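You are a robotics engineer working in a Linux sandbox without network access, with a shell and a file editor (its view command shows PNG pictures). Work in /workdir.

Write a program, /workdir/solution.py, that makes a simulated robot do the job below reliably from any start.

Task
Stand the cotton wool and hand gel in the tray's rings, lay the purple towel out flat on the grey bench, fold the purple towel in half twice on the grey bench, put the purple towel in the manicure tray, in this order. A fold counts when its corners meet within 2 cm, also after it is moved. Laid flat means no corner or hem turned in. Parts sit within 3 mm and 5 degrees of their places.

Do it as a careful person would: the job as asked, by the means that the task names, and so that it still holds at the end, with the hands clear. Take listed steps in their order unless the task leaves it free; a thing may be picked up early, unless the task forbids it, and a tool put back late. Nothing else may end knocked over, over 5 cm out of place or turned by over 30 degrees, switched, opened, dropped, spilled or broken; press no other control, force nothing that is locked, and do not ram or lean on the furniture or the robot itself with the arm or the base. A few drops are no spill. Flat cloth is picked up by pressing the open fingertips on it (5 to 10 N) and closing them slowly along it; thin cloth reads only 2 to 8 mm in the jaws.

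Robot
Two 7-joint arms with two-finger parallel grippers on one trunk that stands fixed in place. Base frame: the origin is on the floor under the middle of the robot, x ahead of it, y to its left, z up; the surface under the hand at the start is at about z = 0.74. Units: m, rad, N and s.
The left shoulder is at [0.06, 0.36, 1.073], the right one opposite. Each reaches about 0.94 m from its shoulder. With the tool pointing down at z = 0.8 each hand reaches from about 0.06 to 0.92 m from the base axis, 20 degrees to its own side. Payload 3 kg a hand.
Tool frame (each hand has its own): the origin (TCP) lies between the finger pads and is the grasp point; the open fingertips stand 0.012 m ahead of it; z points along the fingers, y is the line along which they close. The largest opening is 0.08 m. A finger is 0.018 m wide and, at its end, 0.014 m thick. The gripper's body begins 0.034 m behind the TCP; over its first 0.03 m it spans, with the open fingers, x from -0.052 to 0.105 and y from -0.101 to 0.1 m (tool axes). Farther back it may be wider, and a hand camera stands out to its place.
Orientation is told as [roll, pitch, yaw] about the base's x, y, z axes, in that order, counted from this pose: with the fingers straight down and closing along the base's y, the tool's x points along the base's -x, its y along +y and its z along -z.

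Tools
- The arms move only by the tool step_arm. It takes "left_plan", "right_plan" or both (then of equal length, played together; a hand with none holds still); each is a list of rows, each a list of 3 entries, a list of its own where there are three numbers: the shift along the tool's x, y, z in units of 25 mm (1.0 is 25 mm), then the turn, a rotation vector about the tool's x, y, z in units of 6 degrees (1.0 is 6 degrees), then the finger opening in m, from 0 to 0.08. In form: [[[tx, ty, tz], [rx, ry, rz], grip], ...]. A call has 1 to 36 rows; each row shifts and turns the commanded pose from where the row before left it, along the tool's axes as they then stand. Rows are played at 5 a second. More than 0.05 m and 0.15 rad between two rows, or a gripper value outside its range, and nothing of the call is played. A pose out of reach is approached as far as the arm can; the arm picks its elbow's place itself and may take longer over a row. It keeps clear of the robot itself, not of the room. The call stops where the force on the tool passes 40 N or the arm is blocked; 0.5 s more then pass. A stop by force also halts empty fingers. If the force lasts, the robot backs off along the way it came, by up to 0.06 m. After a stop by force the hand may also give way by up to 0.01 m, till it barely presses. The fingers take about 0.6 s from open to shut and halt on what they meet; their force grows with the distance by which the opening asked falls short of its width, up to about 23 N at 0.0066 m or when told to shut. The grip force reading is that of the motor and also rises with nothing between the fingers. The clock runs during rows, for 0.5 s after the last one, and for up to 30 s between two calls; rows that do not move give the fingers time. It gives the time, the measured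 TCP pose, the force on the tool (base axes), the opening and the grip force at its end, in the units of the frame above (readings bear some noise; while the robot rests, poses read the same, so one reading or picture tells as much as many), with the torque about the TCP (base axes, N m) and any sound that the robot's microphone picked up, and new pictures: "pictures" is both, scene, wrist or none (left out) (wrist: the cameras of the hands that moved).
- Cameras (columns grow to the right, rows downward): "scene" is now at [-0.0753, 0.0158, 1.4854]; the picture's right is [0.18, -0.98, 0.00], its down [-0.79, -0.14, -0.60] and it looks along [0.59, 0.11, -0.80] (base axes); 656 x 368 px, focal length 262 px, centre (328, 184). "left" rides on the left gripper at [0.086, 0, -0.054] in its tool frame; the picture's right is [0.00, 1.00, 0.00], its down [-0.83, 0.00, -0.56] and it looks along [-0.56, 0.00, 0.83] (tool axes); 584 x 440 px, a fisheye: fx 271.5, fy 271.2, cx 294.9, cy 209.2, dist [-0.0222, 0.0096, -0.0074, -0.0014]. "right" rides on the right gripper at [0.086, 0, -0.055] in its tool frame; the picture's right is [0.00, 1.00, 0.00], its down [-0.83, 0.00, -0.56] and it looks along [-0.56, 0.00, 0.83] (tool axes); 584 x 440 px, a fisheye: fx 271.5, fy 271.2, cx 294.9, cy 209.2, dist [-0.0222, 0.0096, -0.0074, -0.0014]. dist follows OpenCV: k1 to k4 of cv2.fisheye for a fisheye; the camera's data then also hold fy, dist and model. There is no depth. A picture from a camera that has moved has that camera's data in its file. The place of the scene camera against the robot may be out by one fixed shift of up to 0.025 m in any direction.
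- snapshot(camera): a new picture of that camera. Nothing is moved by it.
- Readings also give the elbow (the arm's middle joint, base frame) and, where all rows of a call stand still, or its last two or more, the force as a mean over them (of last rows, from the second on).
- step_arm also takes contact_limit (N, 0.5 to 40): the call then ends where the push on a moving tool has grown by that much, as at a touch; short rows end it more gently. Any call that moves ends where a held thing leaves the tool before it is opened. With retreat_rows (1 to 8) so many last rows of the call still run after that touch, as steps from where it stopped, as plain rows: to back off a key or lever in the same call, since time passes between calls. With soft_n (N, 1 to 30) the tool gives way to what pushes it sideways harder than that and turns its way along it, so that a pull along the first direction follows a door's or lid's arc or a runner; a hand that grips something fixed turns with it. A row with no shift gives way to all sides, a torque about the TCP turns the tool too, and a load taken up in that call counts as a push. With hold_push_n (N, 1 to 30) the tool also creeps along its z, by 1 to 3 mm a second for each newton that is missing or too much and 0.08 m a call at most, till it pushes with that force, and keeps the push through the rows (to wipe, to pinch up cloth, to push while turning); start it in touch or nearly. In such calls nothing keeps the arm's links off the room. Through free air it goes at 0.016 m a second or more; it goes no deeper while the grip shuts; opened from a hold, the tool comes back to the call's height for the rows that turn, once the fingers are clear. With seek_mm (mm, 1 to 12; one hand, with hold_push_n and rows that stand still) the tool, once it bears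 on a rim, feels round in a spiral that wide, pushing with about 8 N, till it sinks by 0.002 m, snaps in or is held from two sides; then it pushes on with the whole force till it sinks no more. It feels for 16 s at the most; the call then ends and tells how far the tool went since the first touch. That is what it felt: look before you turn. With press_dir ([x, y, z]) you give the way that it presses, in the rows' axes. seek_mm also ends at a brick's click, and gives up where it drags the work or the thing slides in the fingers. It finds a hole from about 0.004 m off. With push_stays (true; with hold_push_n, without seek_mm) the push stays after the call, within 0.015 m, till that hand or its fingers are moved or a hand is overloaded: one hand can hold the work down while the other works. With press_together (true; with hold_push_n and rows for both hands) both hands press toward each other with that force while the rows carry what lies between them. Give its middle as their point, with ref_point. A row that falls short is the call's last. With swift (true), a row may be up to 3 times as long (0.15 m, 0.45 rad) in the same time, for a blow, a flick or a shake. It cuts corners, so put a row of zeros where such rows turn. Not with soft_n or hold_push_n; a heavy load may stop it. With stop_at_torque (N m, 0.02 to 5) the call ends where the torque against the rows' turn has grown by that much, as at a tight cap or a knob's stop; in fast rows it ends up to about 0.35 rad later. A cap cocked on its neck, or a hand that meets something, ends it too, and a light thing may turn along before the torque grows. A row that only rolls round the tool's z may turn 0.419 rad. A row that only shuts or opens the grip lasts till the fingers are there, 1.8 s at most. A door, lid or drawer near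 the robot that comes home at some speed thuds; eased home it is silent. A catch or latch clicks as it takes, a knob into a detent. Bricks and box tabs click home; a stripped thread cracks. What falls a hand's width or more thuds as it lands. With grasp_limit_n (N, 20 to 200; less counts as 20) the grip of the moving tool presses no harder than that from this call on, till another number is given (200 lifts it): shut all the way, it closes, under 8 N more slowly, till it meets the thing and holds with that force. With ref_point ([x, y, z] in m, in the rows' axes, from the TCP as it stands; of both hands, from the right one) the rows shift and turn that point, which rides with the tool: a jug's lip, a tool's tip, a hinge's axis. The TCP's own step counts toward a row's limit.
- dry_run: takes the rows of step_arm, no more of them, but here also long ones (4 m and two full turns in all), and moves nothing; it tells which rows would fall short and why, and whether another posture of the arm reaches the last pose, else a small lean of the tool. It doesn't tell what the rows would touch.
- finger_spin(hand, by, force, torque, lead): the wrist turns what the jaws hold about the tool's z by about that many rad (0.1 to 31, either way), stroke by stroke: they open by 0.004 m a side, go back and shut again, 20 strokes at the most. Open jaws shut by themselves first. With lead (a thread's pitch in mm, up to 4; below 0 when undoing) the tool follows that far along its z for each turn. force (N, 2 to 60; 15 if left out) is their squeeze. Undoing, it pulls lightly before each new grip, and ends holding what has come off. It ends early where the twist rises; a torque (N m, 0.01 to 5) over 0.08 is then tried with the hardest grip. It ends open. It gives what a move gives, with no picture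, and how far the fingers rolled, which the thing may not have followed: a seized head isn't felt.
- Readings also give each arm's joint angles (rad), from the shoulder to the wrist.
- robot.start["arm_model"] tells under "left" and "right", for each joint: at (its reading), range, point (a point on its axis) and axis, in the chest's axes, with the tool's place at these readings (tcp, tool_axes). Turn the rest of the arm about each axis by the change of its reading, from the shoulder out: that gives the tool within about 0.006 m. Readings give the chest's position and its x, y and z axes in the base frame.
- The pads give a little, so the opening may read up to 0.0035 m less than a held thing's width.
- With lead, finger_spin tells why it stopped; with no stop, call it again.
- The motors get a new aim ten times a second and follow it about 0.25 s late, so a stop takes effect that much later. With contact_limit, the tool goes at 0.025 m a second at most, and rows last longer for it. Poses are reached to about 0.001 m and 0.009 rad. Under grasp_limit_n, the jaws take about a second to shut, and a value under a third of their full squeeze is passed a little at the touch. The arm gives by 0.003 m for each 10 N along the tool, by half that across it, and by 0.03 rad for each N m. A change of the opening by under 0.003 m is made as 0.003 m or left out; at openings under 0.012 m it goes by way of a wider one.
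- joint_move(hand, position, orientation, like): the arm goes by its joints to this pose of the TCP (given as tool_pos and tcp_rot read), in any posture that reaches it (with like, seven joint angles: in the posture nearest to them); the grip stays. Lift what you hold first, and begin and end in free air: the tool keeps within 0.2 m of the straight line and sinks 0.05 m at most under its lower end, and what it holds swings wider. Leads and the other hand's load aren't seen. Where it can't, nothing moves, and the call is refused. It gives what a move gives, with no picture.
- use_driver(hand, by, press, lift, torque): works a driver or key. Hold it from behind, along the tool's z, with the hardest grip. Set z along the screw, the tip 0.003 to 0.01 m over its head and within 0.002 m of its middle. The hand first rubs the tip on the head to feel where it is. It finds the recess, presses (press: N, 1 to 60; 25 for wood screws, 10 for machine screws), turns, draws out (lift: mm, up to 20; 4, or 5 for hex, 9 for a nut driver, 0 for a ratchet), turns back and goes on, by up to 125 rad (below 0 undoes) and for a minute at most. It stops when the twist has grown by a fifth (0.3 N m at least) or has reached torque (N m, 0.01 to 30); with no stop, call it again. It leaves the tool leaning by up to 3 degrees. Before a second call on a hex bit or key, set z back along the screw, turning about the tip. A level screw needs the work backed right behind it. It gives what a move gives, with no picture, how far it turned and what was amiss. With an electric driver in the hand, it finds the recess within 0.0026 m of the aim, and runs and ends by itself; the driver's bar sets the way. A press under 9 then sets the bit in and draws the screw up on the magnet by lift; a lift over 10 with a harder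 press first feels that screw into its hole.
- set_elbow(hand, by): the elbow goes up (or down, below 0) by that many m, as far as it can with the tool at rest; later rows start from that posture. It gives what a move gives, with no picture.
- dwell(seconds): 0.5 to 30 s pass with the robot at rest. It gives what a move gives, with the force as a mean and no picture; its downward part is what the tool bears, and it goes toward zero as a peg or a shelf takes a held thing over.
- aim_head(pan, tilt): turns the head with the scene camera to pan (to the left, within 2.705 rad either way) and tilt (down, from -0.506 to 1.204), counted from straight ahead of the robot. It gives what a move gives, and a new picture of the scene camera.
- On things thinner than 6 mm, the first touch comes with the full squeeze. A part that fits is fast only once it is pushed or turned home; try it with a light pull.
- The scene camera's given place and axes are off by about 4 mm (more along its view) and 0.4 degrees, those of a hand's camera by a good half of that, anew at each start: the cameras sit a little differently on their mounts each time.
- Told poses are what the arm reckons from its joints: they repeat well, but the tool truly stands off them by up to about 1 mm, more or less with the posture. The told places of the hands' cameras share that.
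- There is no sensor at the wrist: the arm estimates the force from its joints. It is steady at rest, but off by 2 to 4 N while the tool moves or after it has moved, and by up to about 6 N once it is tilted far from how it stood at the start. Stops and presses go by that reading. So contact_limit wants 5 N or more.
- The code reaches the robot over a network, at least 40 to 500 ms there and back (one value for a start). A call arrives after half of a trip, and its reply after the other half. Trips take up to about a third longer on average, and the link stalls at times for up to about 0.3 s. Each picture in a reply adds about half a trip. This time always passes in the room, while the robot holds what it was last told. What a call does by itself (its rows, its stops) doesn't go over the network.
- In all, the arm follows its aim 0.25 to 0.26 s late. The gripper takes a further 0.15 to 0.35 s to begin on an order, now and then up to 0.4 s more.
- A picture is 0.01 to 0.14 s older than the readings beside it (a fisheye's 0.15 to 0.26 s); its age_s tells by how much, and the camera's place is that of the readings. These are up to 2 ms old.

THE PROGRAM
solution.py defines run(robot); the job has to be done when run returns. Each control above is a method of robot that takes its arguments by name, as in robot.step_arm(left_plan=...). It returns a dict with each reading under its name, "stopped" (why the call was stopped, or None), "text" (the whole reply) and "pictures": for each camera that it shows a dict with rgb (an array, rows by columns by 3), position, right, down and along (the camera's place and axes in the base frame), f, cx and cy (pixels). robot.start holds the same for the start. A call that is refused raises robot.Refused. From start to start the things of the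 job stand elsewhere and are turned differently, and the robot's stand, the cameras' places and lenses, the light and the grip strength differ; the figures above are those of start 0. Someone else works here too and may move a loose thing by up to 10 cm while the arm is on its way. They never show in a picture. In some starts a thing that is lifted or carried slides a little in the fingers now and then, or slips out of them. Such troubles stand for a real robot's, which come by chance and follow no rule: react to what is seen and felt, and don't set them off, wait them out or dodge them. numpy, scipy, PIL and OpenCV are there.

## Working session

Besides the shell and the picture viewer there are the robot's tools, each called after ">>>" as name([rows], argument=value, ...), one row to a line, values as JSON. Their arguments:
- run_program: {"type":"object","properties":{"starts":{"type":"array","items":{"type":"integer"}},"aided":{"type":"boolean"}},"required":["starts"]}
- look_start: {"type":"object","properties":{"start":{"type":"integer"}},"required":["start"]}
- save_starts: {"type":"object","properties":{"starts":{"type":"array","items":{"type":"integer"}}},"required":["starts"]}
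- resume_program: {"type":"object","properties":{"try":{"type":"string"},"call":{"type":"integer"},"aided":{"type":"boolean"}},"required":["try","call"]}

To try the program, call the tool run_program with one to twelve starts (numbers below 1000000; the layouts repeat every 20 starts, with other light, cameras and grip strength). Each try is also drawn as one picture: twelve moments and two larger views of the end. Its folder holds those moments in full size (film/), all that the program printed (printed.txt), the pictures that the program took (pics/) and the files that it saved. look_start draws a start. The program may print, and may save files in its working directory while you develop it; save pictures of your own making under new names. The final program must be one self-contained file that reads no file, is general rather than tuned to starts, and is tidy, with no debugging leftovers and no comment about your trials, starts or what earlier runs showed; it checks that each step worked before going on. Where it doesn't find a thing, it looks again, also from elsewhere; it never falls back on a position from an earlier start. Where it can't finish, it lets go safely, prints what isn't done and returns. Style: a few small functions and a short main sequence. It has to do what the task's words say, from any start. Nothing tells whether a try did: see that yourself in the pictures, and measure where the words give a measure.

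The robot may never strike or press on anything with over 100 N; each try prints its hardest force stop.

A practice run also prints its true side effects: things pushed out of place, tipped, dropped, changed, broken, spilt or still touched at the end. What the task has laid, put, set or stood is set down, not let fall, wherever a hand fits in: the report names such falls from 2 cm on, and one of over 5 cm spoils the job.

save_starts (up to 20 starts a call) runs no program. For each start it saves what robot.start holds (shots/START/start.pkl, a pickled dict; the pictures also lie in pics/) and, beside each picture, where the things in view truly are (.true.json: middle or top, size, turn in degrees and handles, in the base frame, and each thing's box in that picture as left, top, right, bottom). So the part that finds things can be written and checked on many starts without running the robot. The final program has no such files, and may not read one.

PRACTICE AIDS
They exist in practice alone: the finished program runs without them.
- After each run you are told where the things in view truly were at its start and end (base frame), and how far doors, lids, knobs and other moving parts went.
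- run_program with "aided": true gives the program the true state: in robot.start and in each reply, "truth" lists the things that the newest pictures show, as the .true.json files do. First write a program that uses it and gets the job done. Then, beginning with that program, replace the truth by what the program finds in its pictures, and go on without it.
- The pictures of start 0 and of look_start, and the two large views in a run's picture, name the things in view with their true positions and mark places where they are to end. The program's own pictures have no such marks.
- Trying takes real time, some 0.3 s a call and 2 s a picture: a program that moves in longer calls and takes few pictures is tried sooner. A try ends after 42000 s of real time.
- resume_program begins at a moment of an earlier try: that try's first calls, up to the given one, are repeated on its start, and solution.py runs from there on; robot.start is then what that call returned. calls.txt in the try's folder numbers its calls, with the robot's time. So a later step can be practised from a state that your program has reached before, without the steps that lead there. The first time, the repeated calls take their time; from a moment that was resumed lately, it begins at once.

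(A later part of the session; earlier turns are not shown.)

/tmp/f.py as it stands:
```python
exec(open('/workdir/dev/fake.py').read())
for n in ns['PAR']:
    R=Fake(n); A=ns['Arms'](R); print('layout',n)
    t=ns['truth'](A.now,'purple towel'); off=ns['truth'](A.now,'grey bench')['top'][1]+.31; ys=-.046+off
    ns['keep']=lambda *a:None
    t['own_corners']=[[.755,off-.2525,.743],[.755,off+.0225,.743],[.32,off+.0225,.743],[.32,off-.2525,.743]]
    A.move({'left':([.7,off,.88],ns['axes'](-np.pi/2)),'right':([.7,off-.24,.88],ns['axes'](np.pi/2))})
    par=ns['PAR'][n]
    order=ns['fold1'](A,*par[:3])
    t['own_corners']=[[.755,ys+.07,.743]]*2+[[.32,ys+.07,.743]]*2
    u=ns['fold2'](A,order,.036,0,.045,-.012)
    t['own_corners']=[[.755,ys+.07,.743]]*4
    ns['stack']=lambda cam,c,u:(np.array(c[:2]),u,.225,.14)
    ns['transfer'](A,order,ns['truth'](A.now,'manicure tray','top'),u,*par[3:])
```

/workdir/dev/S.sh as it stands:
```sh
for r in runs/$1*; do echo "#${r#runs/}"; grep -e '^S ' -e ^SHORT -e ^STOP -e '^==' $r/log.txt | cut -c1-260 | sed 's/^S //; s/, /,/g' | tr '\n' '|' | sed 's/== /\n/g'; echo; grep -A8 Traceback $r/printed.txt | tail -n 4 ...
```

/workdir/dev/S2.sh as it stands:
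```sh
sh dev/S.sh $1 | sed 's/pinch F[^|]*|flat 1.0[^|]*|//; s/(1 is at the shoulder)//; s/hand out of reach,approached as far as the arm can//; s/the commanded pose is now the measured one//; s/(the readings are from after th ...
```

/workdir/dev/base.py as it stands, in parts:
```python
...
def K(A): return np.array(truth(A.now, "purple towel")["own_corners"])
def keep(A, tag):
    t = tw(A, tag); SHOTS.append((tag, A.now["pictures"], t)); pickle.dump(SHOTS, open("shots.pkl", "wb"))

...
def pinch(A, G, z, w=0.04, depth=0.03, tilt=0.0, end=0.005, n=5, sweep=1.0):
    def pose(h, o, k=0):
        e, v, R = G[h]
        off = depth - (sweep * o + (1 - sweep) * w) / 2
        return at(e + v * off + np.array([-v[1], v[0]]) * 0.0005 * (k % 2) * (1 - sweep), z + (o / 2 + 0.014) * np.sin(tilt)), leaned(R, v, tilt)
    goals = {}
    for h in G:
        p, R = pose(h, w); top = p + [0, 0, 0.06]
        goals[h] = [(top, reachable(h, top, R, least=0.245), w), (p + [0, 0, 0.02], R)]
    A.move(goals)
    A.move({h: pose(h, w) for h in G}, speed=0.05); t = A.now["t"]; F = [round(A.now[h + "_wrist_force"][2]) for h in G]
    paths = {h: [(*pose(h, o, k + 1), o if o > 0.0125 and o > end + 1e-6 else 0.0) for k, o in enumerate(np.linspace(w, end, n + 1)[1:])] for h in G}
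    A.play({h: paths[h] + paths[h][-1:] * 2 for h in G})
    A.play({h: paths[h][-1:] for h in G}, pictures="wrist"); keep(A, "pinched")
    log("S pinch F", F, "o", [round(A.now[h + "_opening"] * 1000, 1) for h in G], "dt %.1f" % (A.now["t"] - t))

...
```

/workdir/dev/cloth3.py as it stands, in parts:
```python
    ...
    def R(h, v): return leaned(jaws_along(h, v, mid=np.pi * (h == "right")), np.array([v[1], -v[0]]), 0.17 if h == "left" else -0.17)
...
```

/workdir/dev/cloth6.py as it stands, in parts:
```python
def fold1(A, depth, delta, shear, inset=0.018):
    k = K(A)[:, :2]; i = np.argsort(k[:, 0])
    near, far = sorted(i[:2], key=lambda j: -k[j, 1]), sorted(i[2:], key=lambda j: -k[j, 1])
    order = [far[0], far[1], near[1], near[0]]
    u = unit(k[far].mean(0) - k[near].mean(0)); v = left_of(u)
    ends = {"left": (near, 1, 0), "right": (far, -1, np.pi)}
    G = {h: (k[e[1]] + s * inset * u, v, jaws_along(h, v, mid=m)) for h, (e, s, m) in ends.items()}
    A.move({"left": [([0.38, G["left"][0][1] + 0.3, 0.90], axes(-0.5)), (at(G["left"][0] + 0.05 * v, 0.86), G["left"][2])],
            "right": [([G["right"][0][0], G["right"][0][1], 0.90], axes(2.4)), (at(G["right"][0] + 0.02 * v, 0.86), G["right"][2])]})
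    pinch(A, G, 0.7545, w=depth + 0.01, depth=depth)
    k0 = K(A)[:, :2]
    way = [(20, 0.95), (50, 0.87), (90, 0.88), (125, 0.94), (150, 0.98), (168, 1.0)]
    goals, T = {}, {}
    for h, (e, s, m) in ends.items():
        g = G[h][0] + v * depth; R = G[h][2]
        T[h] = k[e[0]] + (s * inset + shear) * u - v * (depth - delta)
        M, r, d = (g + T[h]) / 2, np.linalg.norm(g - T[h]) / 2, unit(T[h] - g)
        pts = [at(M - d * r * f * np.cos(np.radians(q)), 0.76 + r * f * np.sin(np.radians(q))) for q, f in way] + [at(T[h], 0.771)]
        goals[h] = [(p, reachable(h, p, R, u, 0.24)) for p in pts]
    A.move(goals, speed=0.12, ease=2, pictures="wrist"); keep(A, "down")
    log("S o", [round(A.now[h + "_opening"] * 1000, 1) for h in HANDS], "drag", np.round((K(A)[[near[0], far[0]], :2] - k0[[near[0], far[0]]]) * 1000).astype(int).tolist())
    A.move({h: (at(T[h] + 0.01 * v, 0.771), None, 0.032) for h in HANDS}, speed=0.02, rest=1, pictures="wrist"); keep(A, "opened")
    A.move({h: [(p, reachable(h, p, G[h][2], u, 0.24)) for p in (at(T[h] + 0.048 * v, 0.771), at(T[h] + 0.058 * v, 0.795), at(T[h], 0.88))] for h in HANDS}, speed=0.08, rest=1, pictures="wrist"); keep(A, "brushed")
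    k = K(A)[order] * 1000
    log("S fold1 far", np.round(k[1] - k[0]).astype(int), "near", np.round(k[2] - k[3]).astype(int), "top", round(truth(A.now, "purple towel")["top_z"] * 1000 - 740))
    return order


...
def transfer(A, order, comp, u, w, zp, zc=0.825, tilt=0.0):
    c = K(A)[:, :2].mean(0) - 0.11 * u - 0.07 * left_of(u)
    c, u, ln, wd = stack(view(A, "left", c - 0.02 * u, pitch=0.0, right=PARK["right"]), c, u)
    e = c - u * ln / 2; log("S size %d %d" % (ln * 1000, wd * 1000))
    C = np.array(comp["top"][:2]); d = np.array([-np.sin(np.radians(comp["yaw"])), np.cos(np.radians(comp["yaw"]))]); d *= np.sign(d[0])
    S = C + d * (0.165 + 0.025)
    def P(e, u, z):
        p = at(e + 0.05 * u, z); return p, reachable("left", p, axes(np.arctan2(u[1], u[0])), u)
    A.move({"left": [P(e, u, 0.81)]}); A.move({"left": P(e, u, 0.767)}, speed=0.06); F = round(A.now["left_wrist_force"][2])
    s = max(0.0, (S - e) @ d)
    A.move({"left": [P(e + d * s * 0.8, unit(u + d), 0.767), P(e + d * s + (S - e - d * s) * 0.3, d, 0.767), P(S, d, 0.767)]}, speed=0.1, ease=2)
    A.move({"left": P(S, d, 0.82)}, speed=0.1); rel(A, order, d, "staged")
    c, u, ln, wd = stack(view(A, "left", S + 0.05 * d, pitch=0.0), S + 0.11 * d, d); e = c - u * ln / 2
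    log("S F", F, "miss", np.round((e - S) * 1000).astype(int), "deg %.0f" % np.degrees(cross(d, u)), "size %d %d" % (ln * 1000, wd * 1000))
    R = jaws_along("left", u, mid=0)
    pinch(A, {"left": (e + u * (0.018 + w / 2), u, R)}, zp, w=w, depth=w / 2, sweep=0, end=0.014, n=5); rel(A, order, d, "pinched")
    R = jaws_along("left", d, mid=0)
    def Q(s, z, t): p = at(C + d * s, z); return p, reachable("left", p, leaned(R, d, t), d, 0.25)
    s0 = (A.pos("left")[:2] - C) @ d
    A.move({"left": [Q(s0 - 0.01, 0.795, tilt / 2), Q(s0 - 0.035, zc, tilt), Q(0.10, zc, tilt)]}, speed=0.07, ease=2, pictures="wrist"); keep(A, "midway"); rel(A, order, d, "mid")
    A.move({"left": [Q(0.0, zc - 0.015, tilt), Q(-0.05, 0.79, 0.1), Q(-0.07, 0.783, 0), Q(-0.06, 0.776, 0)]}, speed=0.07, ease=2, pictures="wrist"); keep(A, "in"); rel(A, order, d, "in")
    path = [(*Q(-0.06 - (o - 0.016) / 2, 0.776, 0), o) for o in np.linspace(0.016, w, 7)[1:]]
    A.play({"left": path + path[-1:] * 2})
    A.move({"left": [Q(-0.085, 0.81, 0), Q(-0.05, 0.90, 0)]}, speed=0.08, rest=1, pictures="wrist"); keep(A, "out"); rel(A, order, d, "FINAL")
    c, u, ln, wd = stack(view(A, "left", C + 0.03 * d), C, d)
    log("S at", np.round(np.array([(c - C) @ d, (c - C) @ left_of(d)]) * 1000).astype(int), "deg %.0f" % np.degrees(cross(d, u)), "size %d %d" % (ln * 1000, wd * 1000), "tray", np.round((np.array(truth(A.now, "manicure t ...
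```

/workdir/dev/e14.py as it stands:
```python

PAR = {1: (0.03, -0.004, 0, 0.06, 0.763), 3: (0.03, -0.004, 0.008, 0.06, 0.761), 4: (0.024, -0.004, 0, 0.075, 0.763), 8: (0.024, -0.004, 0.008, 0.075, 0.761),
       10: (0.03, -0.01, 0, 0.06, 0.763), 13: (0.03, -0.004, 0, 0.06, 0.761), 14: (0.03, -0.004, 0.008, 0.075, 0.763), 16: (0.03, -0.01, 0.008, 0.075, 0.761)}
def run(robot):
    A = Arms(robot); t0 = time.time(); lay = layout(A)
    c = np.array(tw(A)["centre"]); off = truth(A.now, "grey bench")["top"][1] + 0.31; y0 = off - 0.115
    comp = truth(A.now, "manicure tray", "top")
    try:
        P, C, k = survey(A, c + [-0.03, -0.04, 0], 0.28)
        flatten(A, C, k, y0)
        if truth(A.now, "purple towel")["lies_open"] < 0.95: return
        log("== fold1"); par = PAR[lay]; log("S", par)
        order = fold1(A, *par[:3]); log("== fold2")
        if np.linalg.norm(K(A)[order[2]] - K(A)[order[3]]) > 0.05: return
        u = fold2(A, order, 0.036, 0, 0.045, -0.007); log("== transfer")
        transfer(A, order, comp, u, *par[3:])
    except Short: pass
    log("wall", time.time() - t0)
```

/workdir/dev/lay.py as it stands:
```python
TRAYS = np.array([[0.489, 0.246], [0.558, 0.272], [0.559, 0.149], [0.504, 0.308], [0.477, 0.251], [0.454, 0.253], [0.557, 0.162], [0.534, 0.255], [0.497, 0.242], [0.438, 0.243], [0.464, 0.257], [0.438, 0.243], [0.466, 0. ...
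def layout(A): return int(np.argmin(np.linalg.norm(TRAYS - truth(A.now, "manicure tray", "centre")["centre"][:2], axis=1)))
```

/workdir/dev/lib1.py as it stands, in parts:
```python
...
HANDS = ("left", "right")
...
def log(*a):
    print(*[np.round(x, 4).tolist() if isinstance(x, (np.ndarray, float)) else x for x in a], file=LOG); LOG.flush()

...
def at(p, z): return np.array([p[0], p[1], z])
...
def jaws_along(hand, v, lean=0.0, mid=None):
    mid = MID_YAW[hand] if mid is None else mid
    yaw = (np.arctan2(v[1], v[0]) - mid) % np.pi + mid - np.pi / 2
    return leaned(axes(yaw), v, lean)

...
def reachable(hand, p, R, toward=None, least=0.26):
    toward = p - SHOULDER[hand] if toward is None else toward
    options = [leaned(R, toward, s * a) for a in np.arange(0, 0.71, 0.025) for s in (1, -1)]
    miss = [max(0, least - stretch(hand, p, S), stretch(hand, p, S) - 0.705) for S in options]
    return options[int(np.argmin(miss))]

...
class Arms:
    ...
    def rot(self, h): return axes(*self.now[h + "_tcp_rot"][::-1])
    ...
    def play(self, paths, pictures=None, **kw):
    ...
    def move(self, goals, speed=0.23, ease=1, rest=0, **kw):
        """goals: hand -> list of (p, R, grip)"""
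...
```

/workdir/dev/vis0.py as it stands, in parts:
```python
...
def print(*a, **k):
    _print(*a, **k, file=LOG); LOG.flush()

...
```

View /workdir/dev/v.png

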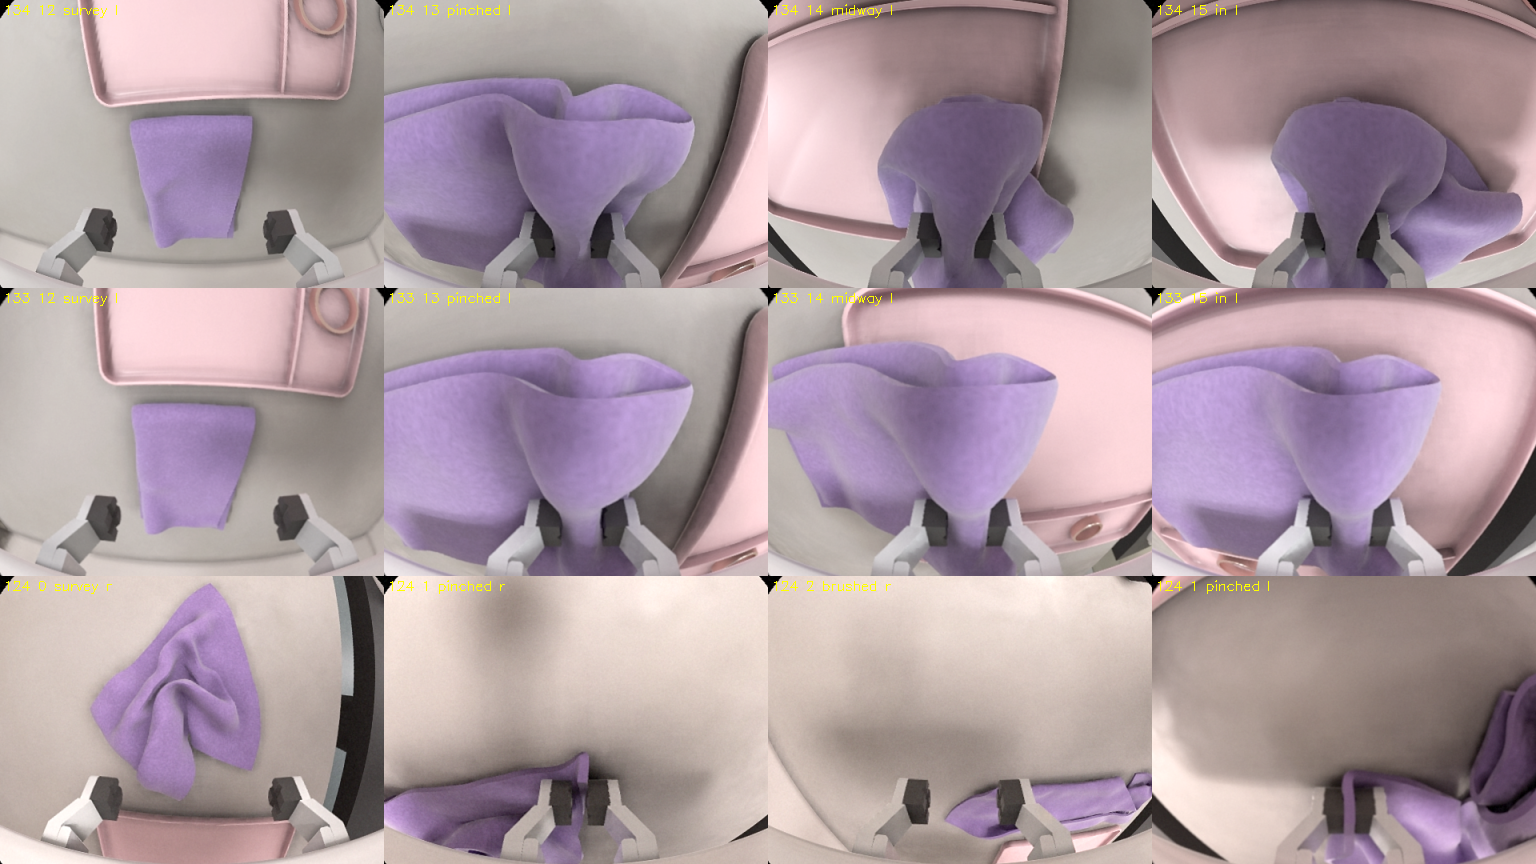

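```bash
cd /workdir
python3 - <<'E'
s=open('dev/base.py').read()
s=s.replace('''    A.play({h: paths[h][-1:] for h in G}, pictures="wrist"); keep(A, "pinched")
    log("S pinch F", F, "o",''','''    o1 = [round(A.now[h + "_opening"] * 1000, 1) for h in G]
    A.play({h: [(paths[h][-1][0] + [0, 0, dz], paths[h][-1][1], 0.0) for dz in (0.0015, 0.003, 0.003)] for h in G}, pictures="wrist"); keep(A, "pinched")
    log("S pinch F", F, "o", o1,''')
open('dev/base.py','w').write(s)
s=open('dev/cloth6.py').read()
s=s.replace('def fold1(A, depth, delta, shear, inset=0.018):','def fold1(A, back, zd, brush, depth=0.031, inset=0.018):')
s=s.replace('(s * inset + shear) * u - v * (depth - delta)','(s * inset + 0.006 + 0.002 * s) * u - v * back')
s=s.replace('+ [at(T[h], 0.771)]','+ [at(T[h], zd)]').replace('[(20, 0.95), (50, 0.87), (90, 0.88), (125, 0.94), (150, 0.98), (168, 1.0)]\n    goals','[(20, 0.97), (50, 0.92), (90, 0.90), (125, 0.94), (150, 0.98), (168, 1.0)]\n    goals')
a=s.index('    A.move({h: (at(T[h] + 0.01 * v, 0.771)'); b=s.index('    k = K(A)[order] * 1000')
s=s[:a]+'''    R = {h: A.rot(h) for h in HANDS}
    A.play({h: [(at(T[h] + v * (o - 0.004) / 2, zd), R[h], o) for o in (0.016, 0.028, 0.04, 0.05, 0.05, 0.05)] for h in HANDS}, pictures="wrist"); keep(A, "opened")
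    W = [(0.023, 0.774), (0.068, 0.774), (0.072, 0.80), (0.02, 0.88)] if brush else [(0.023, 0.81), (0.02, 0.88)]
    A.move({h: [(p, reachable(h, p, G[h][2], u, 0.24), 0.05 if i == 0 else 0.03) for i, p in enumerate(at(T[h] + s * v, z) for s, z in W)] for h in HANDS}, speed=0.08, rest=1, pictures="wrist"); keep(A, "brushed")
'''+s[b:]
s=s.replace('jaws_along("left", u, mid=0)','jaws_along("left", u, mid=-np.pi / 2)').replace('jaws_along("left", d, mid=0)','jaws_along("left", d, mid=-np.pi / 2)')
open('dev/cloth6.py','w').write(s)
s=open('dev/e14.py').read()
a=s.index('PAR ='); b=s.index('def run')
s=s[:a]+'''PAR = {1: (0.046, 0.763, 1, 0.06, 0.762), 3: (0.046, 0.763, 0, 0.06, 0.762), 4: (0.04, 0.763, 0, 0.06, 0.762), 8: (0.046, 0.766, 1, 0.06, 0.762),
       9: (0.046, 0.763, 1, 0.06, 0.762), 6: (0.046, 0.763, 0, 0.06, 0.762), 14: (0.04, 0.763, 0, 0.06, 0.762), 7: (0.046, 0.766, 1, 0.06, 0.762)}
'''+s[b:]
open('dev/e14.py','w').write(s)
E
cat dev/lib1.py dev/vis1.py dev/lay.py dev/base.py dev/cloth6.py dev/e14.py > solution.py; python3 /tmp/f.py; python3 -c "
import sys; exec(open('dev/lib1.py').read().replace('open(\"log.txt\", \"w\")','sys.stdout'))
for a in (-0.1,0.1): R=jaws_along('left',np.array([np.cos(a),np.sin(a)]),mid=-np.pi/2); print(R[:,0].round(2),R[:,1].round(2))"
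```

```text
layout 1
layout 3
call 8 right d 0.706..0.714 [0.741 0.049 0.763]
call 9 right d 0.701..0.711 [0.741 0.046 0.88 ]
layout 4
layout 8
layout 9
layout 6
layout 14
call 8 right d 0.705..0.715 [0.741 0.105 0.763]
call 9 right d 0.703..0.711 [0.741 0.102 0.88 ]
layout 7
[0.1 1.  0. ] [ 1.  -0.1  0. ]
[-0.1  1.   0. ] [1.  0.1 0. ]
```

```bash
cd /workdir && sed -i 's/mid=-np.pi \/ 2/mid=np.pi \/ 2/g' dev/cloth6.py && cat dev/lib1.py dev/vis1.py dev/lay.py dev/base.py dev/cloth6.py dev/e14.py > solution.py; python3 /tmp/f.py | grep -v layout
```

```text
call 8 right d 0.706..0.714 [0.741 0.049 0.763]
call 9 right d 0.701..0.711 [0.741 0.046 0.88 ]
call 8 right d 0.705..0.715 [0.741 0.105 0.763]
call 9 right d 0.703..0.711 [0.741 0.102 0.88 ]
```

>>> run_program(starts=[141,143,144,148,149,146,154,147], aided=true)

```text
start 141: the program ran to its end; ended at 108 s after 39 calls; force stops 0; side effects: none; picture: runs/021_start141/film.png
truly, at the start (base frame, m): manicure tray middle [0.558, 0.272, 0.75], turned -90.0 degrees; cotton wool jar middle [0.533, 0.51, 0.774], turned -100.0 degrees; hand gel bottle middle [0.43, 0.478, 0.784], turned -105.0 degrees; purple towel middle [0.51, -0.133, 0.76], its own corners [[0.564, -0.098, 0.743], [0.498, -0.03, 0.743], [0.402, -0.053, 0.745], [0.455, -0.313, 0.753]], 35% lying open; grey bench top [0.647, -0.31, 0.74], turned 90.0 degrees; manicure tray top [0.559, 0.228, 0.744], turned 90.0 degrees; black powder jar middle [0.546, -0.39, 0.761], turned -90.0 degrees; yellow powder jar middle [0.611, -0.39, 0.761], turned -90.0 degrees; purple powder jar middle [0.546, -0.455, 0.761], turned -90.0 degrees; green lacquer bottle middle [0.676, -0.39, 0.774], turned -90.0 degrees; beige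 powder jar middle [0.611, -0.455, 0.761], turned -90.0 degrees; orange lacquer bottle middle [0.676, -0.455, 0.774], turned -90.0 degrees; red lacquer bottle middle [0.741, -0.39, 0.774], turned -90.0 degrees; stepped side middle [0.639, -0.519, 0.801], turned -90.0 degrees; blue lacquer bottle middle [0.741, -0.455, 0.774], turned -90.0 degrees; slotted block middle [0.639, -0.545, 0.748], turned -90.0 degrees
truly, at the end (base frame, m): manicure tray middle [0.558, 0.272, 0.75], turned -90.0 degrees; cotton wool jar middle [0.533, 0.51, 0.774], turned -100.0 degrees; hand gel bottle middle [0.43, 0.478, 0.784], turned -105.0 degrees; purple towel middle [0.552, 0.234, 0.757], its own corners [[0.655, 0.299, 0.763], [0.65, 0.297, 0.768], [0.657, 0.303, 0.747], [0.655, 0.299, 0.757]], 26% lying open; grey bench top [0.647, -0.31, 0.74], turned 90.0 degrees; manicure tray top [0.559, 0.228, 0.744], turned 90.0 degrees; purple powder jar middle [0.546, -0.455, 0.761], turned -90.0 degrees; black powder jar middle [0.546, -0.39, 0.761], turned -90.0 degrees; beige powder jar middle [0.611, -0.455, 0.761], turned -90.0 degrees; stepped side middle [0.639, -0.519, 0.801], turned -90.0 degrees; yellow powder jar middle [0.611, -0.39, 0.761], turned -90.0 degrees; stepped side middle [0.639, -0.571, 0.801], turned -90.0 degrees; slotted block middle [0.639, -0.545, 0.748], turned -90.0 degrees; orange lacquer bottle middle [0.676, -0.455, 0.774], turned -90.0 degrees; silver glitter pot middle [0.551, -0.665, 0.753], turned -90.0 degrees; green lacquer bottle middle [0.676, -0.39, 0.774], turned -90.0 degrees

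start 143: the program ran to its end; ended at 106 s after 39 calls; force stops 0; side effects: none; picture: runs/021_start143/film.png
truly, at the start (base frame, m): manicure tray middle [0.504, 0.308, 0.75], turned -96.0 degrees; cotton wool jar middle [0.5, 0.557, 0.774], turned -74.0 degrees; hand gel bottle middle [0.411, 0.505, 0.784], turned -104.0 degrees; purple towel middle [0.499, -0.025, 0.761], its own corners [[0.56, 0.004, 0.743], [0.517, 0.081, 0.743], [0.413, 0.075, 0.745], [0.415, -0.188, 0.753]], 33% lying open; grey bench top [0.647, -0.26, 0.74], turned 90.0 degrees; manicure tray top [0.5, 0.265, 0.744], turned 84.0 degrees; black powder jar middle [0.546, -0.34, 0.761], turned -90.0 degrees; yellow powder jar middle [0.611, -0.34, 0.761], turned -90.0 degrees; green lacquer bottle middle [0.676, -0.34, 0.774], turned -90.0 degrees; purple powder jar middle [0.546, -0.405, 0.761], turned -90.0 degrees
truly, at the end (base frame, m): manicure tray middle [0.504, 0.308, 0.75], turned -96.0 degrees; cotton wool jar middle [0.5, 0.557, 0.774], turned -74.0 degrees; hand gel bottle middle [0.411, 0.505, 0.784], turned -104.0 degrees; purple towel middle [0.493, 0.265, 0.758], its own corners [[0.606, 0.314, 0.762], [0.602, 0.316, 0.767], [0.605, 0.326, 0.747], [0.603, 0.31, 0.754]], 26% lying open; grey bench top [0.647, -0.26, 0.74], turned 90.0 degrees; manicure tray top [0.5, 0.265, 0.744], turned 84.0 degrees; purple powder jar middle [0.546, -0.405, 0.761], turned -90.0 degrees; stepped side middle [0.639, -0.469, 0.801], turned -90.0 degrees; stepped side middle [0.639, -0.521, 0.801], turned -90.0 degrees; beige powder jar middle [0.611, -0.405, 0.761], turned -90.0 degrees; black powder jar middle [0.546, -0.34, 0.761], turned -90.0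 degrees; silver glitter pot middle [0.551, -0.615, 0.753], turned -90.0 degrees; slotted block middle [0.639, -0.495, 0.748], turned -90.0 degrees; yellow powder jar middle [0.611, -0.34, 0.761], turned -90.0 degrees; orange lacquer bottle middle [0.676, -0.405, 0.774], turned -90.0 degrees; gold glitter pot middle [0.551, -0.685, 0.753], turned -90.0 degrees

start 144: the program ran to its end; ended at 100 s after 39 calls; force stops 0; side effects: none; picture: runs/021_start144/film.png
truly, at the start (base frame, m): manicure tray middle [0.477, 0.251, 0.75], turned -93.0 degrees; cotton wool jar middle [0.539, 0.506, 0.774], turned -76.0 degrees; hand gel bottle middle [0.425, 0.469, 0.784], turned -102.0 degrees; purple towel middle [0.506, -0.052, 0.761], its own corners [[0.56, -0.017, 0.743], [0.492, 0.046, 0.743], [0.395, 0.027, 0.748], [0.457, -0.232, 0.75]], 33% lying open; grey bench top [0.647, -0.31, 0.74], turned 90.0 degrees; manicure tray top [0.475, 0.208, 0.744], turned 87.0 degrees; black powder jar middle [0.546, -0.39, 0.761], turned -90.0 degrees; yellow powder jar middle [0.611, -0.39, 0.761], turned -90.0 degrees; green lacquer bottle middle [0.676, -0.39, 0.774], turned -90.0 degrees; red lacquer bottle middle [0.741, -0.39, 0.774], turned -90.0 degrees; purple powder jar middle [0.546, -0.455, 0.761], turned -90.0 degrees; beige powder jar middle [0.611, -0.455, 0.761], turned -90.0 degrees; orange lacquer bottle middle [0.676, -0.455, 0.774], turned -90.0 degrees; blue lacquer bottle middle [0.741, -0.455, 0.774], turned -90.0 degrees; stepped side middle [0.639, -0.519, 0.801], turned -90.0 degrees
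truly, at the end (base frame, m): manicure tray middle [0.477, 0.251, 0.75], turned -93.0 degrees; cotton wool jar middle [0.539, 0.506, 0.774], turned -76.0 degrees; hand gel bottle middle [0.425, 0.469, 0.784], turned -102.0 degrees; purple towel middle [0.466, 0.214, 0.756], its own corners [[0.577, 0.269, 0.759], [0.562, 0.278, 0.766], [0.573, 0.279, 0.747], [0.572, 0.279, 0.761]], 27% lying open; grey bench top [0.647, -0.31, 0.74], turned 90.0 degrees; manicure tray top [0.475, 0.208, 0.744], turned 87.0 degrees; purple powder jar middle [0.546, -0.455, 0.761], turned -90.0 degrees; black powder jar middle [0.546, -0.39, 0.761], turned -90.0 degrees; beige powder jar middle [0.611, -0.455, 0.761], turned -90.0 degrees; stepped side middle [0.639, -0.519, 0.801], turned -90.0 degrees; yellow powder jar middle [0.611, -0.39, 0.761], turned -90.0 degrees; stepped side middle [0.639, -0.571, 0.801], turned -90.0 degrees; slotted block middle [0.639, -0.545, 0.748], turned -90.0 degrees; orange lacquer bottle middle [0.676, -0.455, 0.774], turned -90.0 degrees; silver glitter pot middle [0.551, -0.665, 0.753], turned -90.0 degrees; green lacquer bottle middle [0.676, -0.39, 0.774], turned -90.0 degrees

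start 148: the program ran to its end; ended at 114 s after 39 calls; force stops 0; side effects: none; picture: runs/021_start148/film.png
truly, at the start (base frame, m): manicure tray middle [0.497, 0.242, 0.75], turned -81.0 degrees; cotton wool jar middle [0.497, 0.507, 0.774], turned -90.0 degrees; hand gel bottle middle [0.431, 0.455, 0.784], turned -81.0 degrees; purple towel middle [0.455, -0.073, 0.763], its own corners [[0.521, -0.054, 0.743], [0.478, 0.028, 0.743], [0.355, 0.023, 0.745], [0.354, -0.227, 0.753]], 34% lying open; grey bench top [0.647, -0.31, 0.74], turned 90.0 degrees; manicure tray top [0.504, 0.199, 0.744], turned 99.0 degrees; black powder jar middle [0.546, -0.39, 0.761], turned -90.0 degrees; yellow powder jar middle [0.611, -0.39, 0.761], turned -90.0 degrees; green lacquer bottle middle [0.676, -0.39, 0.774], turned -90.0 degrees; red lacquer bottle middle [0.741, -0.39, 0.774], turned -90.0 degrees; purple powder jar middle [0.546, -0.455, 0.761], turned -90.0 degrees; beige powder jar middle [0.611, -0.455, 0.761], turned -90.0 degrees; orange lacquer bottle middle [0.676, -0.455, 0.774], turned -90.0 degrees; blue lacquer bottle middle [0.741, -0.455, 0.774], turned -90.0 degrees; stepped side middle [0.639, -0.519, 0.801], turned -90.0 degrees
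truly, at the end (base frame, m): manicure tray middle [0.497, 0.242, 0.75], turned -81.0 degrees; cotton wool jar middle [0.497, 0.507, 0.774], turned -90.0 degrees; hand gel bottle middle [0.431, 0.455, 0.784], turned -81.0 degrees; purple towel middle [0.498, 0.193, 0.756], its own corners [[0.602, 0.248, 0.762], [0.584, 0.281, 0.747], [0.601, 0.268, 0.747], [0.598, 0.257, 0.757]], 28% lying open; grey bench top [0.647, -0.31, 0.74], turned 90.0 degrees; manicure tray top [0.504, 0.199, 0.744], turned 99.0 degrees; purple powder jar middle [0.546, -0.455, 0.761], turned -90.0 degrees; black powder jar middle [0.546, -0.39, 0.761], turned -90.0 degrees; beige powder jar middle [0.611, -0.455, 0.761], turned -90.0 degrees; stepped side middle [0.639, -0.519, 0.801], turned -90.0 degrees; yellow powder jar middle [0.611, -0.39, 0.761], turned -90.0 degrees; stepped side middle [0.639, -0.571, 0.801], turned -90.0 degrees; slotted block middle [0.639, -0.545, 0.748], turned -90.0 degrees; orange lacquer bottle middle [0.676, -0.455, 0.774], turned -90.0 degrees; silver glitter pot middle [0.551, -0.665, 0.753], turned -90.0 degrees; green lacquer bottle middle [0.676, -0.39, 0.774], turned -90.0 degrees

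start 149: the program ran to its end; ended at 98 s after 39 calls; force stops 0; side effects: none; picture: runs/021_start149/film.png
truly, at the start (base frame, m): manicure tray middle [0.438, 0.243, 0.75], turned -93.0 degrees; cotton wool jar middle [0.508, 0.446, 0.774], turned -94.0 degrees; hand gel bottle middle [0.418, 0.471, 0.784], turned -61.0 degrees; purple towel middle [0.476, -0.068, 0.761], its own corners [[0.529, -0.029, 0.743], [0.46, 0.031, 0.743], [0.362, 0.008, 0.746], [0.431, -0.247, 0.751]], 33% lying open; grey bench top [0.647, -0.31, 0.74], turned 90.0 degrees; manicure tray top [0.436, 0.199, 0.744], turned 87.0 degrees; black powder jar middle [0.546, -0.39, 0.761], turned -90.0 degrees; yellow powder jar middle [0.611, -0.39, 0.761], turned -90.0 degrees; green lacquer bottle middle [0.676, -0.39, 0.774], turned -90.0 degrees; red lacquer bottle middle [0.741, -0.39, 0.774], turned -90.0 degrees; purple powder jar middle [0.546, -0.455, 0.761], turned -90.0 degrees; beige powder jar middle [0.611, -0.455, 0.761], turned -90.0 degrees; orange lacquer bottle middle [0.676, -0.455, 0.774], turned -90.0 degrees; blue lacquer bottle middle [0.741, -0.455, 0.774], turned -90.0 degrees; stepped side middle [0.639, -0.519, 0.801], turned -90.0 degrees; slotted block middle [0.639, -0.545, 0.748], turned -90.0 degrees
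truly, at the end (base frame, m): manicure tray middle [0.438, 0.243, 0.75], turned -93.0 degrees; cotton wool jar middle [0.508, 0.446, 0.774], turned -94.0 degrees; hand gel bottle middle [0.418, 0.471, 0.784], turned -61.0 degrees; purple towel middle [0.428, 0.193, 0.756], its own corners [[0.537, 0.238, 0.759], [0.524, 0.274, 0.752], [0.537, 0.264, 0.747], [0.533, 0.24, 0.754]], 29% lying open; grey bench top [0.647, -0.31, 0.74], turned 90.0 degrees; manicure tray top [0.436, 0.199, 0.744], turned 87.0 degrees; purple powder jar middle [0.546, -0.455, 0.761], turned -90.0 degrees; black powder jar middle [0.546, -0.39, 0.761], turned -90.0 degrees; beige powder jar middle [0.611, -0.455, 0.761], turned -90.0 degrees; stepped side middle [0.639, -0.519, 0.801], turned -90.0 degrees; yellow powder jar middle [0.611, -0.39, 0.761], turned -90.0 degrees; stepped side middle [0.639, -0.571, 0.801], turned -90.0 degrees; slotted block middle [0.639, -0.545, 0.748], turned -90.0 degrees; orange lacquer bottle middle [0.676, -0.455, 0.774], turned -90.0 degrees; silver glitter pot middle [0.551, -0.665, 0.753], turned -90.0 degrees; green lacquer bottle middle [0.676, -0.39, 0.774], turned -90.0 degrees

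start 146: the program ran to its end; ended at 102 s after 39 calls; force stops 0; side effects: none; picture: runs/021_start146/film.png
truly, at the start (base frame, m): manicure tray middle [0.557, 0.162, 0.75], turned -89.0 degrees; cotton wool jar middle [0.534, 0.402, 0.774], turned -88.0 degrees; hand gel bottle middle [0.409, 0.374, 0.784], turned -86.0 degrees; purple towel middle [0.527, -0.268, 0.761], its own corners [[0.584, -0.23, 0.743], [0.516, -0.168, 0.743], [0.412, -0.191, 0.761], [0.474, -0.444, 0.753]], 33% lying open; grey bench top [0.647, -0.41, 0.74], turned 90.0 degrees; manicure tray top [0.557, 0.119, 0.744], turned 91.0 degrees; black powder jar middle [0.546, -0.49, 0.761], turned -90.0 degrees; yellow powder jar middle [0.611, -0.49, 0.761], turned -90.0 degrees; green lacquer bottle middle [0.676, -0.49, 0.774], turned -90.0 degrees; purple powder jar middle [0.546, -0.555, 0.761], turned -90.0 degrees; beige powder jar middle [0.611, -0.555, 0.761], turned -90.0 degrees; red lacquer bottle middle [0.741, -0.49, 0.774], turned -90.0 degrees; orange lacquer bottle middle [0.676, -0.555, 0.774], turned -90.0 degrees; stepped side middle [0.639, -0.619, 0.801], turned -90.0 degrees; blue lacquer bottle middle [0.741, -0.555, 0.774], turned -90.0 degrees; stepped side middle [0.639, -0.671, 0.801], turned -90.0 degrees
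truly, at the end (base frame, m): manicure tray middle [0.557, 0.162, 0.75], turned -89.0 degrees; cotton wool jar middle [0.534, 0.402, 0.774], turned -88.0 degrees; hand gel bottle middle [0.409, 0.374, 0.784], turned -86.0 degrees; purple towel middle [0.557, 0.108, 0.756], its own corners [[0.665, 0.151, 0.759], [0.653, 0.181, 0.754], [0.672, 0.176, 0.747], [0.663, 0.15, 0.753]], 28% lying open; grey bench top [0.647, -0.41, 0.74], turned 90.0 degrees; manicure tray top [0.557, 0.119, 0.744], turned 91.0 degrees; black powder jar middle [0.546, -0.49, 0.761], turned -90.0 degrees; purple powder jar middle [0.546, -0.555, 0.761], turned -90.0 degrees; yellow powder jar middle [0.611, -0.49, 0.761], turned -90.0 degrees; beige powder jar middle [0.611, -0.555, 0.761], turned -90.0 degrees; green lacquer bottle middle [0.676, -0.49, 0.774], turned -90.0 degrees; stepped side middle [0.639, -0.619, 0.801], turned -90.0 degrees; orange lacquer bottle middle [0.676, -0.555, 0.774], turned -90.0 degrees; stepped side middle [0.639, -0.671, 0.801], turned -90.0 degrees; slotted block middle [0.639, -0.645, 0.748], turned -90.0 degrees; red lacquer bottle middle [0.741, -0.49, 0.774], turned -90.0 degrees

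start 154: the program ran to its end; ended at 104 s after 39 calls; force stops 0; side effects: none; picture: runs/021_start154/film.png
truly, at the start (base frame, m): manicure tray middle [0.492, 0.364, 0.75], turned -87.0 degrees; cotton wool jar middle [0.521, 0.597, 0.774], turned -116.0 degrees; hand gel bottle middle [0.422, 0.596, 0.784], turned -74.0 degrees; purple towel middle [0.518, 0.023, 0.762], its own corners [[0.58, 0.05, 0.743], [0.525, 0.125, 0.743], [0.426, 0.116, 0.744], [0.433, -0.142, 0.753]], 35% lying open; grey bench top [0.647, -0.21, 0.74], turned 90.0 degrees; manicure tray top [0.494, 0.321, 0.744], turned 93.0 degrees; green lacquer bottle middle [0.676, -0.29, 0.774], turned -90.0 degrees; yellow powder jar middle [0.611, -0.29, 0.761], turned -90.0 degrees; red lacquer bottle middle [0.741, -0.29, 0.774], turned -90.0 degrees; black powder jar middle [0.546, -0.29, 0.761], turned -90.0 degrees; orange lacquer bottle middle [0.676, -0.355, 0.774], turned -90.0 degrees; beige powder jar middle [0.611, -0.355, 0.761], turned -90.0 degrees; blue lacquer bottle middle [0.741, -0.355, 0.774], turned -90.0 degrees; purple powder jar middle [0.546, -0.355, 0.761], turned -90.0 degrees; stepped side middle [0.639, -0.419, 0.801], turned -90.0 degrees; rack nut middle [0.771, -0.42, 0.746], turned -90.0 degrees
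truly, at the end (base frame, m): manicure tray middle [0.492, 0.364, 0.75], turned -87.0 degrees; cotton wool jar middle [0.521, 0.597, 0.774], turned -116.0 degrees; hand gel bottle middle [0.422, 0.596, 0.784], turned -74.0 degrees; purple towel middle [0.485, 0.324, 0.757], its own corners [[0.586, 0.402, 0.76], [0.578, 0.393, 0.765], [0.585, 0.398, 0.747], [0.588, 0.39, 0.753]], 26% lying open; grey bench top [0.647, -0.21, 0.74], turned 90.0 degrees; manicure tray top [0.494, 0.321, 0.744], turned 93.0 degrees; silver glitter pot middle [0.551, -0.565, 0.753], turned -90.0 degrees; purple powder jar middle [0.546, -0.355, 0.761], turned -90.0 degrees; stepped side middle [0.639, -0.471, 0.801], turned -90.0 degrees; stepped side middle [0.639, -0.419, 0.801], turned -90.0 degrees; slotted block middle [0.639, -0.445, 0.748], turned -90.0 degrees; gold glitter pot middle [0.551, -0.635, 0.753], turned -90.0 degrees; beige powder jar middle [0.611, -0.355, 0.761], turned -90.0 degrees; black powder jar middle [0.546, -0.29, 0.761], turned -90.0 degrees; orange lacquer bottle middle [0.676, -0.355, 0.774], turned -90.0 degrees; yellow powder jar middle [0.611, -0.29, 0.761], turned -90.0 degrees

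start 147: the program ran to its end; ended at 100 s after 39 calls; force stops 0; side effects: none; picture: runs/021_start147/film.png
truly, at the start (base frame, m): manicure tray middle [0.534, 0.255, 0.75], turned -101.0 degrees; cotton wool jar middle [0.536, 0.497, 0.774], turned -87.0 degrees; hand gel bottle middle [0.429, 0.493, 0.784], turned -103.0 degrees; purple towel middle [0.536, -0.093, 0.761], its own corners [[0.589, -0.059, 0.743], [0.521, 0.012, 0.743], [0.431, -0.01, 0.744], [0.477, -0.269, 0.753]], 36% lying open; grey bench top [0.647, -0.31, 0.74], turned 90.0 degrees; manicure tray top [0.526, 0.212, 0.744], turned 79.0 degrees; black powder jar middle [0.546, -0.39, 0.761], turned -90.0 degrees; yellow powder jar middle [0.611, -0.39, 0.761], turned -90.0 degrees; green lacquer bottle middle [0.676, -0.39, 0.774], turned -90.0 degrees; purple powder jar middle [0.546, -0.455, 0.761], turned -90.0 degrees; beige powder jar middle [0.611, -0.455, 0.761], turned -90.0 degrees; red lacquer bottle middle [0.741, -0.39, 0.774], turned -90.0 degrees; orange lacquer bottle middle [0.676, -0.455, 0.774], turned -90.0 degrees; stepped side middle [0.639, -0.519, 0.801], turned -90.0 degrees; blue lacquer bottle middle [0.741, -0.455, 0.774], turned -90.0 degrees; stepped side middle [0.639, -0.571, 0.801], turned -90.0 degrees
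truly, at the end (base frame, m): manicure tray middle [0.534, 0.255, 0.75], turned -101.0 degrees; cotton wool jar middle [0.536, 0.497, 0.774], turned -87.0 degrees; hand gel bottle middle [0.429, 0.493, 0.784], turned -103.0 degrees; purple towel middle [0.518, 0.214, 0.757], its own corners [[0.633, 0.262, 0.766], [0.621, 0.266, 0.768], [0.631, 0.266, 0.747], [0.631, 0.255, 0.757]], 26% lying open; grey bench top [0.647, -0.31, 0.74], turned 90.0 degrees; manicure tray top [0.526, 0.212, 0.744], turned 79.0 degrees; purple powder jar middle [0.546, -0.455, 0.761], turned -90.0 degrees; black powder jar middle [0.546, -0.39, 0.761], turned -90.0 degrees; beige powder jar middle [0.611, -0.455, 0.761], turned -90.0 degrees; stepped side middle [0.639, -0.519, 0.801], turned -90.0 degrees; yellow powder jar middle [0.611, -0.39, 0.761], turned -90.0 degrees; stepped side middle [0.639, -0.571, 0.801], turned -90.0 degrees; slotted block middle [0.639, -0.545, 0.748], turned -90.0 degrees; orange lacquer bottle middle [0.676, -0.455, 0.774], turned -90.0 degrees; silver glitter pot middle [0.551, -0.665, 0.753], turned -90.0 degrees; green lacquer bottle middle [0.676, -0.39, 0.774], turned -90.0 degrees
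```

```bash
cd /workdir; sh dev/S2.sh 021 | sed 's/|staged[^|]*//; s/|mid [^|]*//; s/|in a[^|]*//'
```

```text
#021_start141
fold1|(0.046,0.763,1,0.06,0.762)|pinch F [6,0] o [3.1,4.3] [3.1,4.3] dt 3.5|o [3.1,4.3] drag [[0,1],[-4,-3]]|fold1 far [2,-10,20] near [17,5,5] top 25|
fold2|F 6 5 o 8.6 z 24 9|o 7.0 drag [-2,-4] tilt 0.01|brushed a 4 3 6 c 5 4 10 z 3 14 20 24 MAX 11|
transfer|size 257 147|F 4 miss [-5,3] deg -6 size 260 145|pinch F [7] o [15.6] [15.6] dt 4.6|pinched a 4 3 1 c 6 5 12 z 3 14 20 24 MAX 12|FINAL a -2 -2 -7 c 4 4 6 z 7 17 23 28 MAX 9|at [-3,3] deg 1 size 226 150 tray [0,0]|
#021_start143
pinch F [4,8] o [7.0,4.6] [7.0,4.6] dt 3.5|flat 0.99 [320.0,321.0,754.0,755.0] [5.0,4.0,3.0,14.0]|
fold1|(0.046,0.763,0,0.06,0.762)|pinch F [3,5] o [3.8,4.6] [3.8,4.6] dt 3.4|o [3.8,4.6] drag [[0,1],[-4,2]]|fold1 far [3,-19,15] near [18,6,2] top 26|
fold2|F 11 8 o 7.7 z 29 3|o 7.7 drag [-2,0] tilt 0.01|brushed a 3 11 12 c 17 12 15 z 3 10 16 21 MAX 18|
transfer|size 265 145|F 2 miss [-5,2] deg -4 size 270 143|pinch F [6] o [16.8] [16.8] dt 4.8|pinched a 3 11 11 c 16 11 14 z 3 10 17 22 MAX 17|FINAL a 0 2 -2 c 16 12 10 z 7 14 22 27 MAX 16|at [4,-1] deg -2 size 239 146 tray [0,0]|
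#021_start144
fold1|(0.04,0.763,0,0.06,0.762)|pinch F [5,2] o [3.6,4.3] [3.6,4.3] dt 3.3|o [3.4,4.3] drag [[5,1],[0,-1]]|fold1 far [3,-5,19] near [5,-13,18] top 30|
fold2|F 4 7 o 7.3 z 37 26|o 6.6 drag [0,0] tilt 0.00|brushed a 3 8 -10 c 1 14 1 z 3 18 13 21 MAX 22|
transfer|size 255 140|F 5 miss [-5,-1] deg -2 size 260 141|pinch F [6] o [16.0] [16.0] dt 5.1|pinched a 2 8 -11 c 1 13 2 z 3 18 14 21 MAX 21|FINAL a -1 5 -11 c 0 10 2 z 7 21 19 26 MAX 17|at [-1,1] deg 2 size 230 145 tray [0,0]|
#021_start146
fold1|(0.046,0.763,0,0.06,0.762)|pinch F [3,4] o [2.7,4.0] [2.7,4.0] dt 3.8|o [2.7,3.8] drag [[0,-4],[-1,7]]|fold1 far [-1,-31,18] near [7,-17,8] top 21|
fold2|F 5 5 o 9.3 z 36 3|o 8.6 drag [-2,0] tilt 0.00|brushed a 3 4 -3 c 29 26 5 z 3 9 15 18 MAX 29|
transfer|size 247 149|F 3 miss [-6,5] deg -8 size 257 149|pinch F [7] o [16.3] [16.2] dt 4.4|pinched a -1 0 -10 c 28 25 -1 z 3 9 15 14 MAX 30|FINAL a -9 -7 -19 c 26 25 -5 z 7 13 19 14 MAX 32|at [4,-7] deg -6 size 225 155 tray [0,0]|
#021_start147
fold1|(0.046,0.766,1,0.06,0.762)|pinch F [4,3] o [3.7,4.0] [3.7,4.0] dt 3.2|o [3.7,4.0] drag [[2,3],[-3,2]]|fold1 far [5,-16,18] near [10,-2,6] top 26|
fold2|F 8 5 o 7.9 z 20 3|o 7.0 drag [0,0] tilt 0.01|brushed a 5 6 1 c 13 6 10 z 3 15 26 29 MAX 13|
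transfer|size 259 143|F 3 miss [-3,4] deg -4 size 264 142|pinch F [6] o [17.8] [17.6] dt 4.0|pinched a 5 5 -2 c 13 6 9 z 3 14 25 27 MAX 14|FINAL a 2 3 -10 c 11 4 2 z 7 17 26 28 MAX 14|at [-4,5] deg 4 size 230 149 tray [0,0]|
#021_start148
fold1|(0.046,0.766,1,0.06,0.762)|pinch F [2,5] o [4.3,4.0] [4.3,4.0] dt 4.2|o [4.0,4.3] drag [[1,0],[0,3]]|fold1 far [-2,-15,19] near [14,-21,9] top 25|
fold2|F 7 9 o 7.5 z 27 17|o 7.3 drag [0,0] tilt 0.01|brushed a -3 3 3 c 9 21 -5 z 3 13 16 12 MAX 26|
transfer|size 250 154|F 2 miss [-8,1] deg -8 size 257 153|pinch F [4] o [17.3] [17.3] dt 4.0|pinched a -4 0 -6 c 10 19 -11 z 3 14 18 8 MAX 31|FINAL a -5 -2 -15 c 10 20 -15 z 7 17 22 7 MAX 37|at [-5,-2] deg -3 size 228 160 tray [0,0]|
#021_start149
fold1|(0.046,0.763,1,0.06,0.762)|pinch F [4,2] o [2.6,3.8] [2.6,3.8] dt 3.1|o [2.6,3.8] drag [[0,0],[-1,4]]|fold1 far [-5,-26,17] near [16,-21,5] top 27|
fold2|F 7 4 o 6.7 z 26 4|o 6.4 drag [2,-1] tilt 0.00|brushed a -4 5 -6 c 24 26 -4 z 3 10 14 10 MAX 31|
transfer|size 258 159|F 4 miss [-5,3] deg -8 size 267 156|pinch F [7] o [16.2] [16.2] dt 3.7|pinched a -7 0 -9 c 21 25 -7 z 3 10 14 10 MAX 32|FINAL a -3 1 -14 c 24 26 -9 z 7 14 19 12 MAX 38|at [-4,4] deg 2 size 232 164 tray [0,0]|
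#021_start154
fold1|(0.04,0.763,0,0.06,0.762)|pinch F [7,4] o [4.0,4.3] [4.0,4.3] dt 3.3|o [3.7,4.3] drag [[8,-1],[-4,3]]|fold1 far [4,-14,15] near [8,0,6] top 24|
fold2|F 5 5 o 10.5 z 30 3|o 9.6 drag [-2,-2] tilt 0.01|brushed a 6 10 3 c 12 0 10 z 3 9 16 21 MAX 12|
transfer|size 255 142|F 6 miss [-4,1] deg -6 size 266 141|pinch F [8] o [17.0] [16.7] dt 4.8|pinched a 4 9 -1 c 11 -1 11 z 3 9 16 21 MAX 15|FINAL a 3 1 -7 c 8 -4 5 z 7 13 20 25 MAX 12|at [-4,4] deg 3 size 229 148 tray [0,0]|
```

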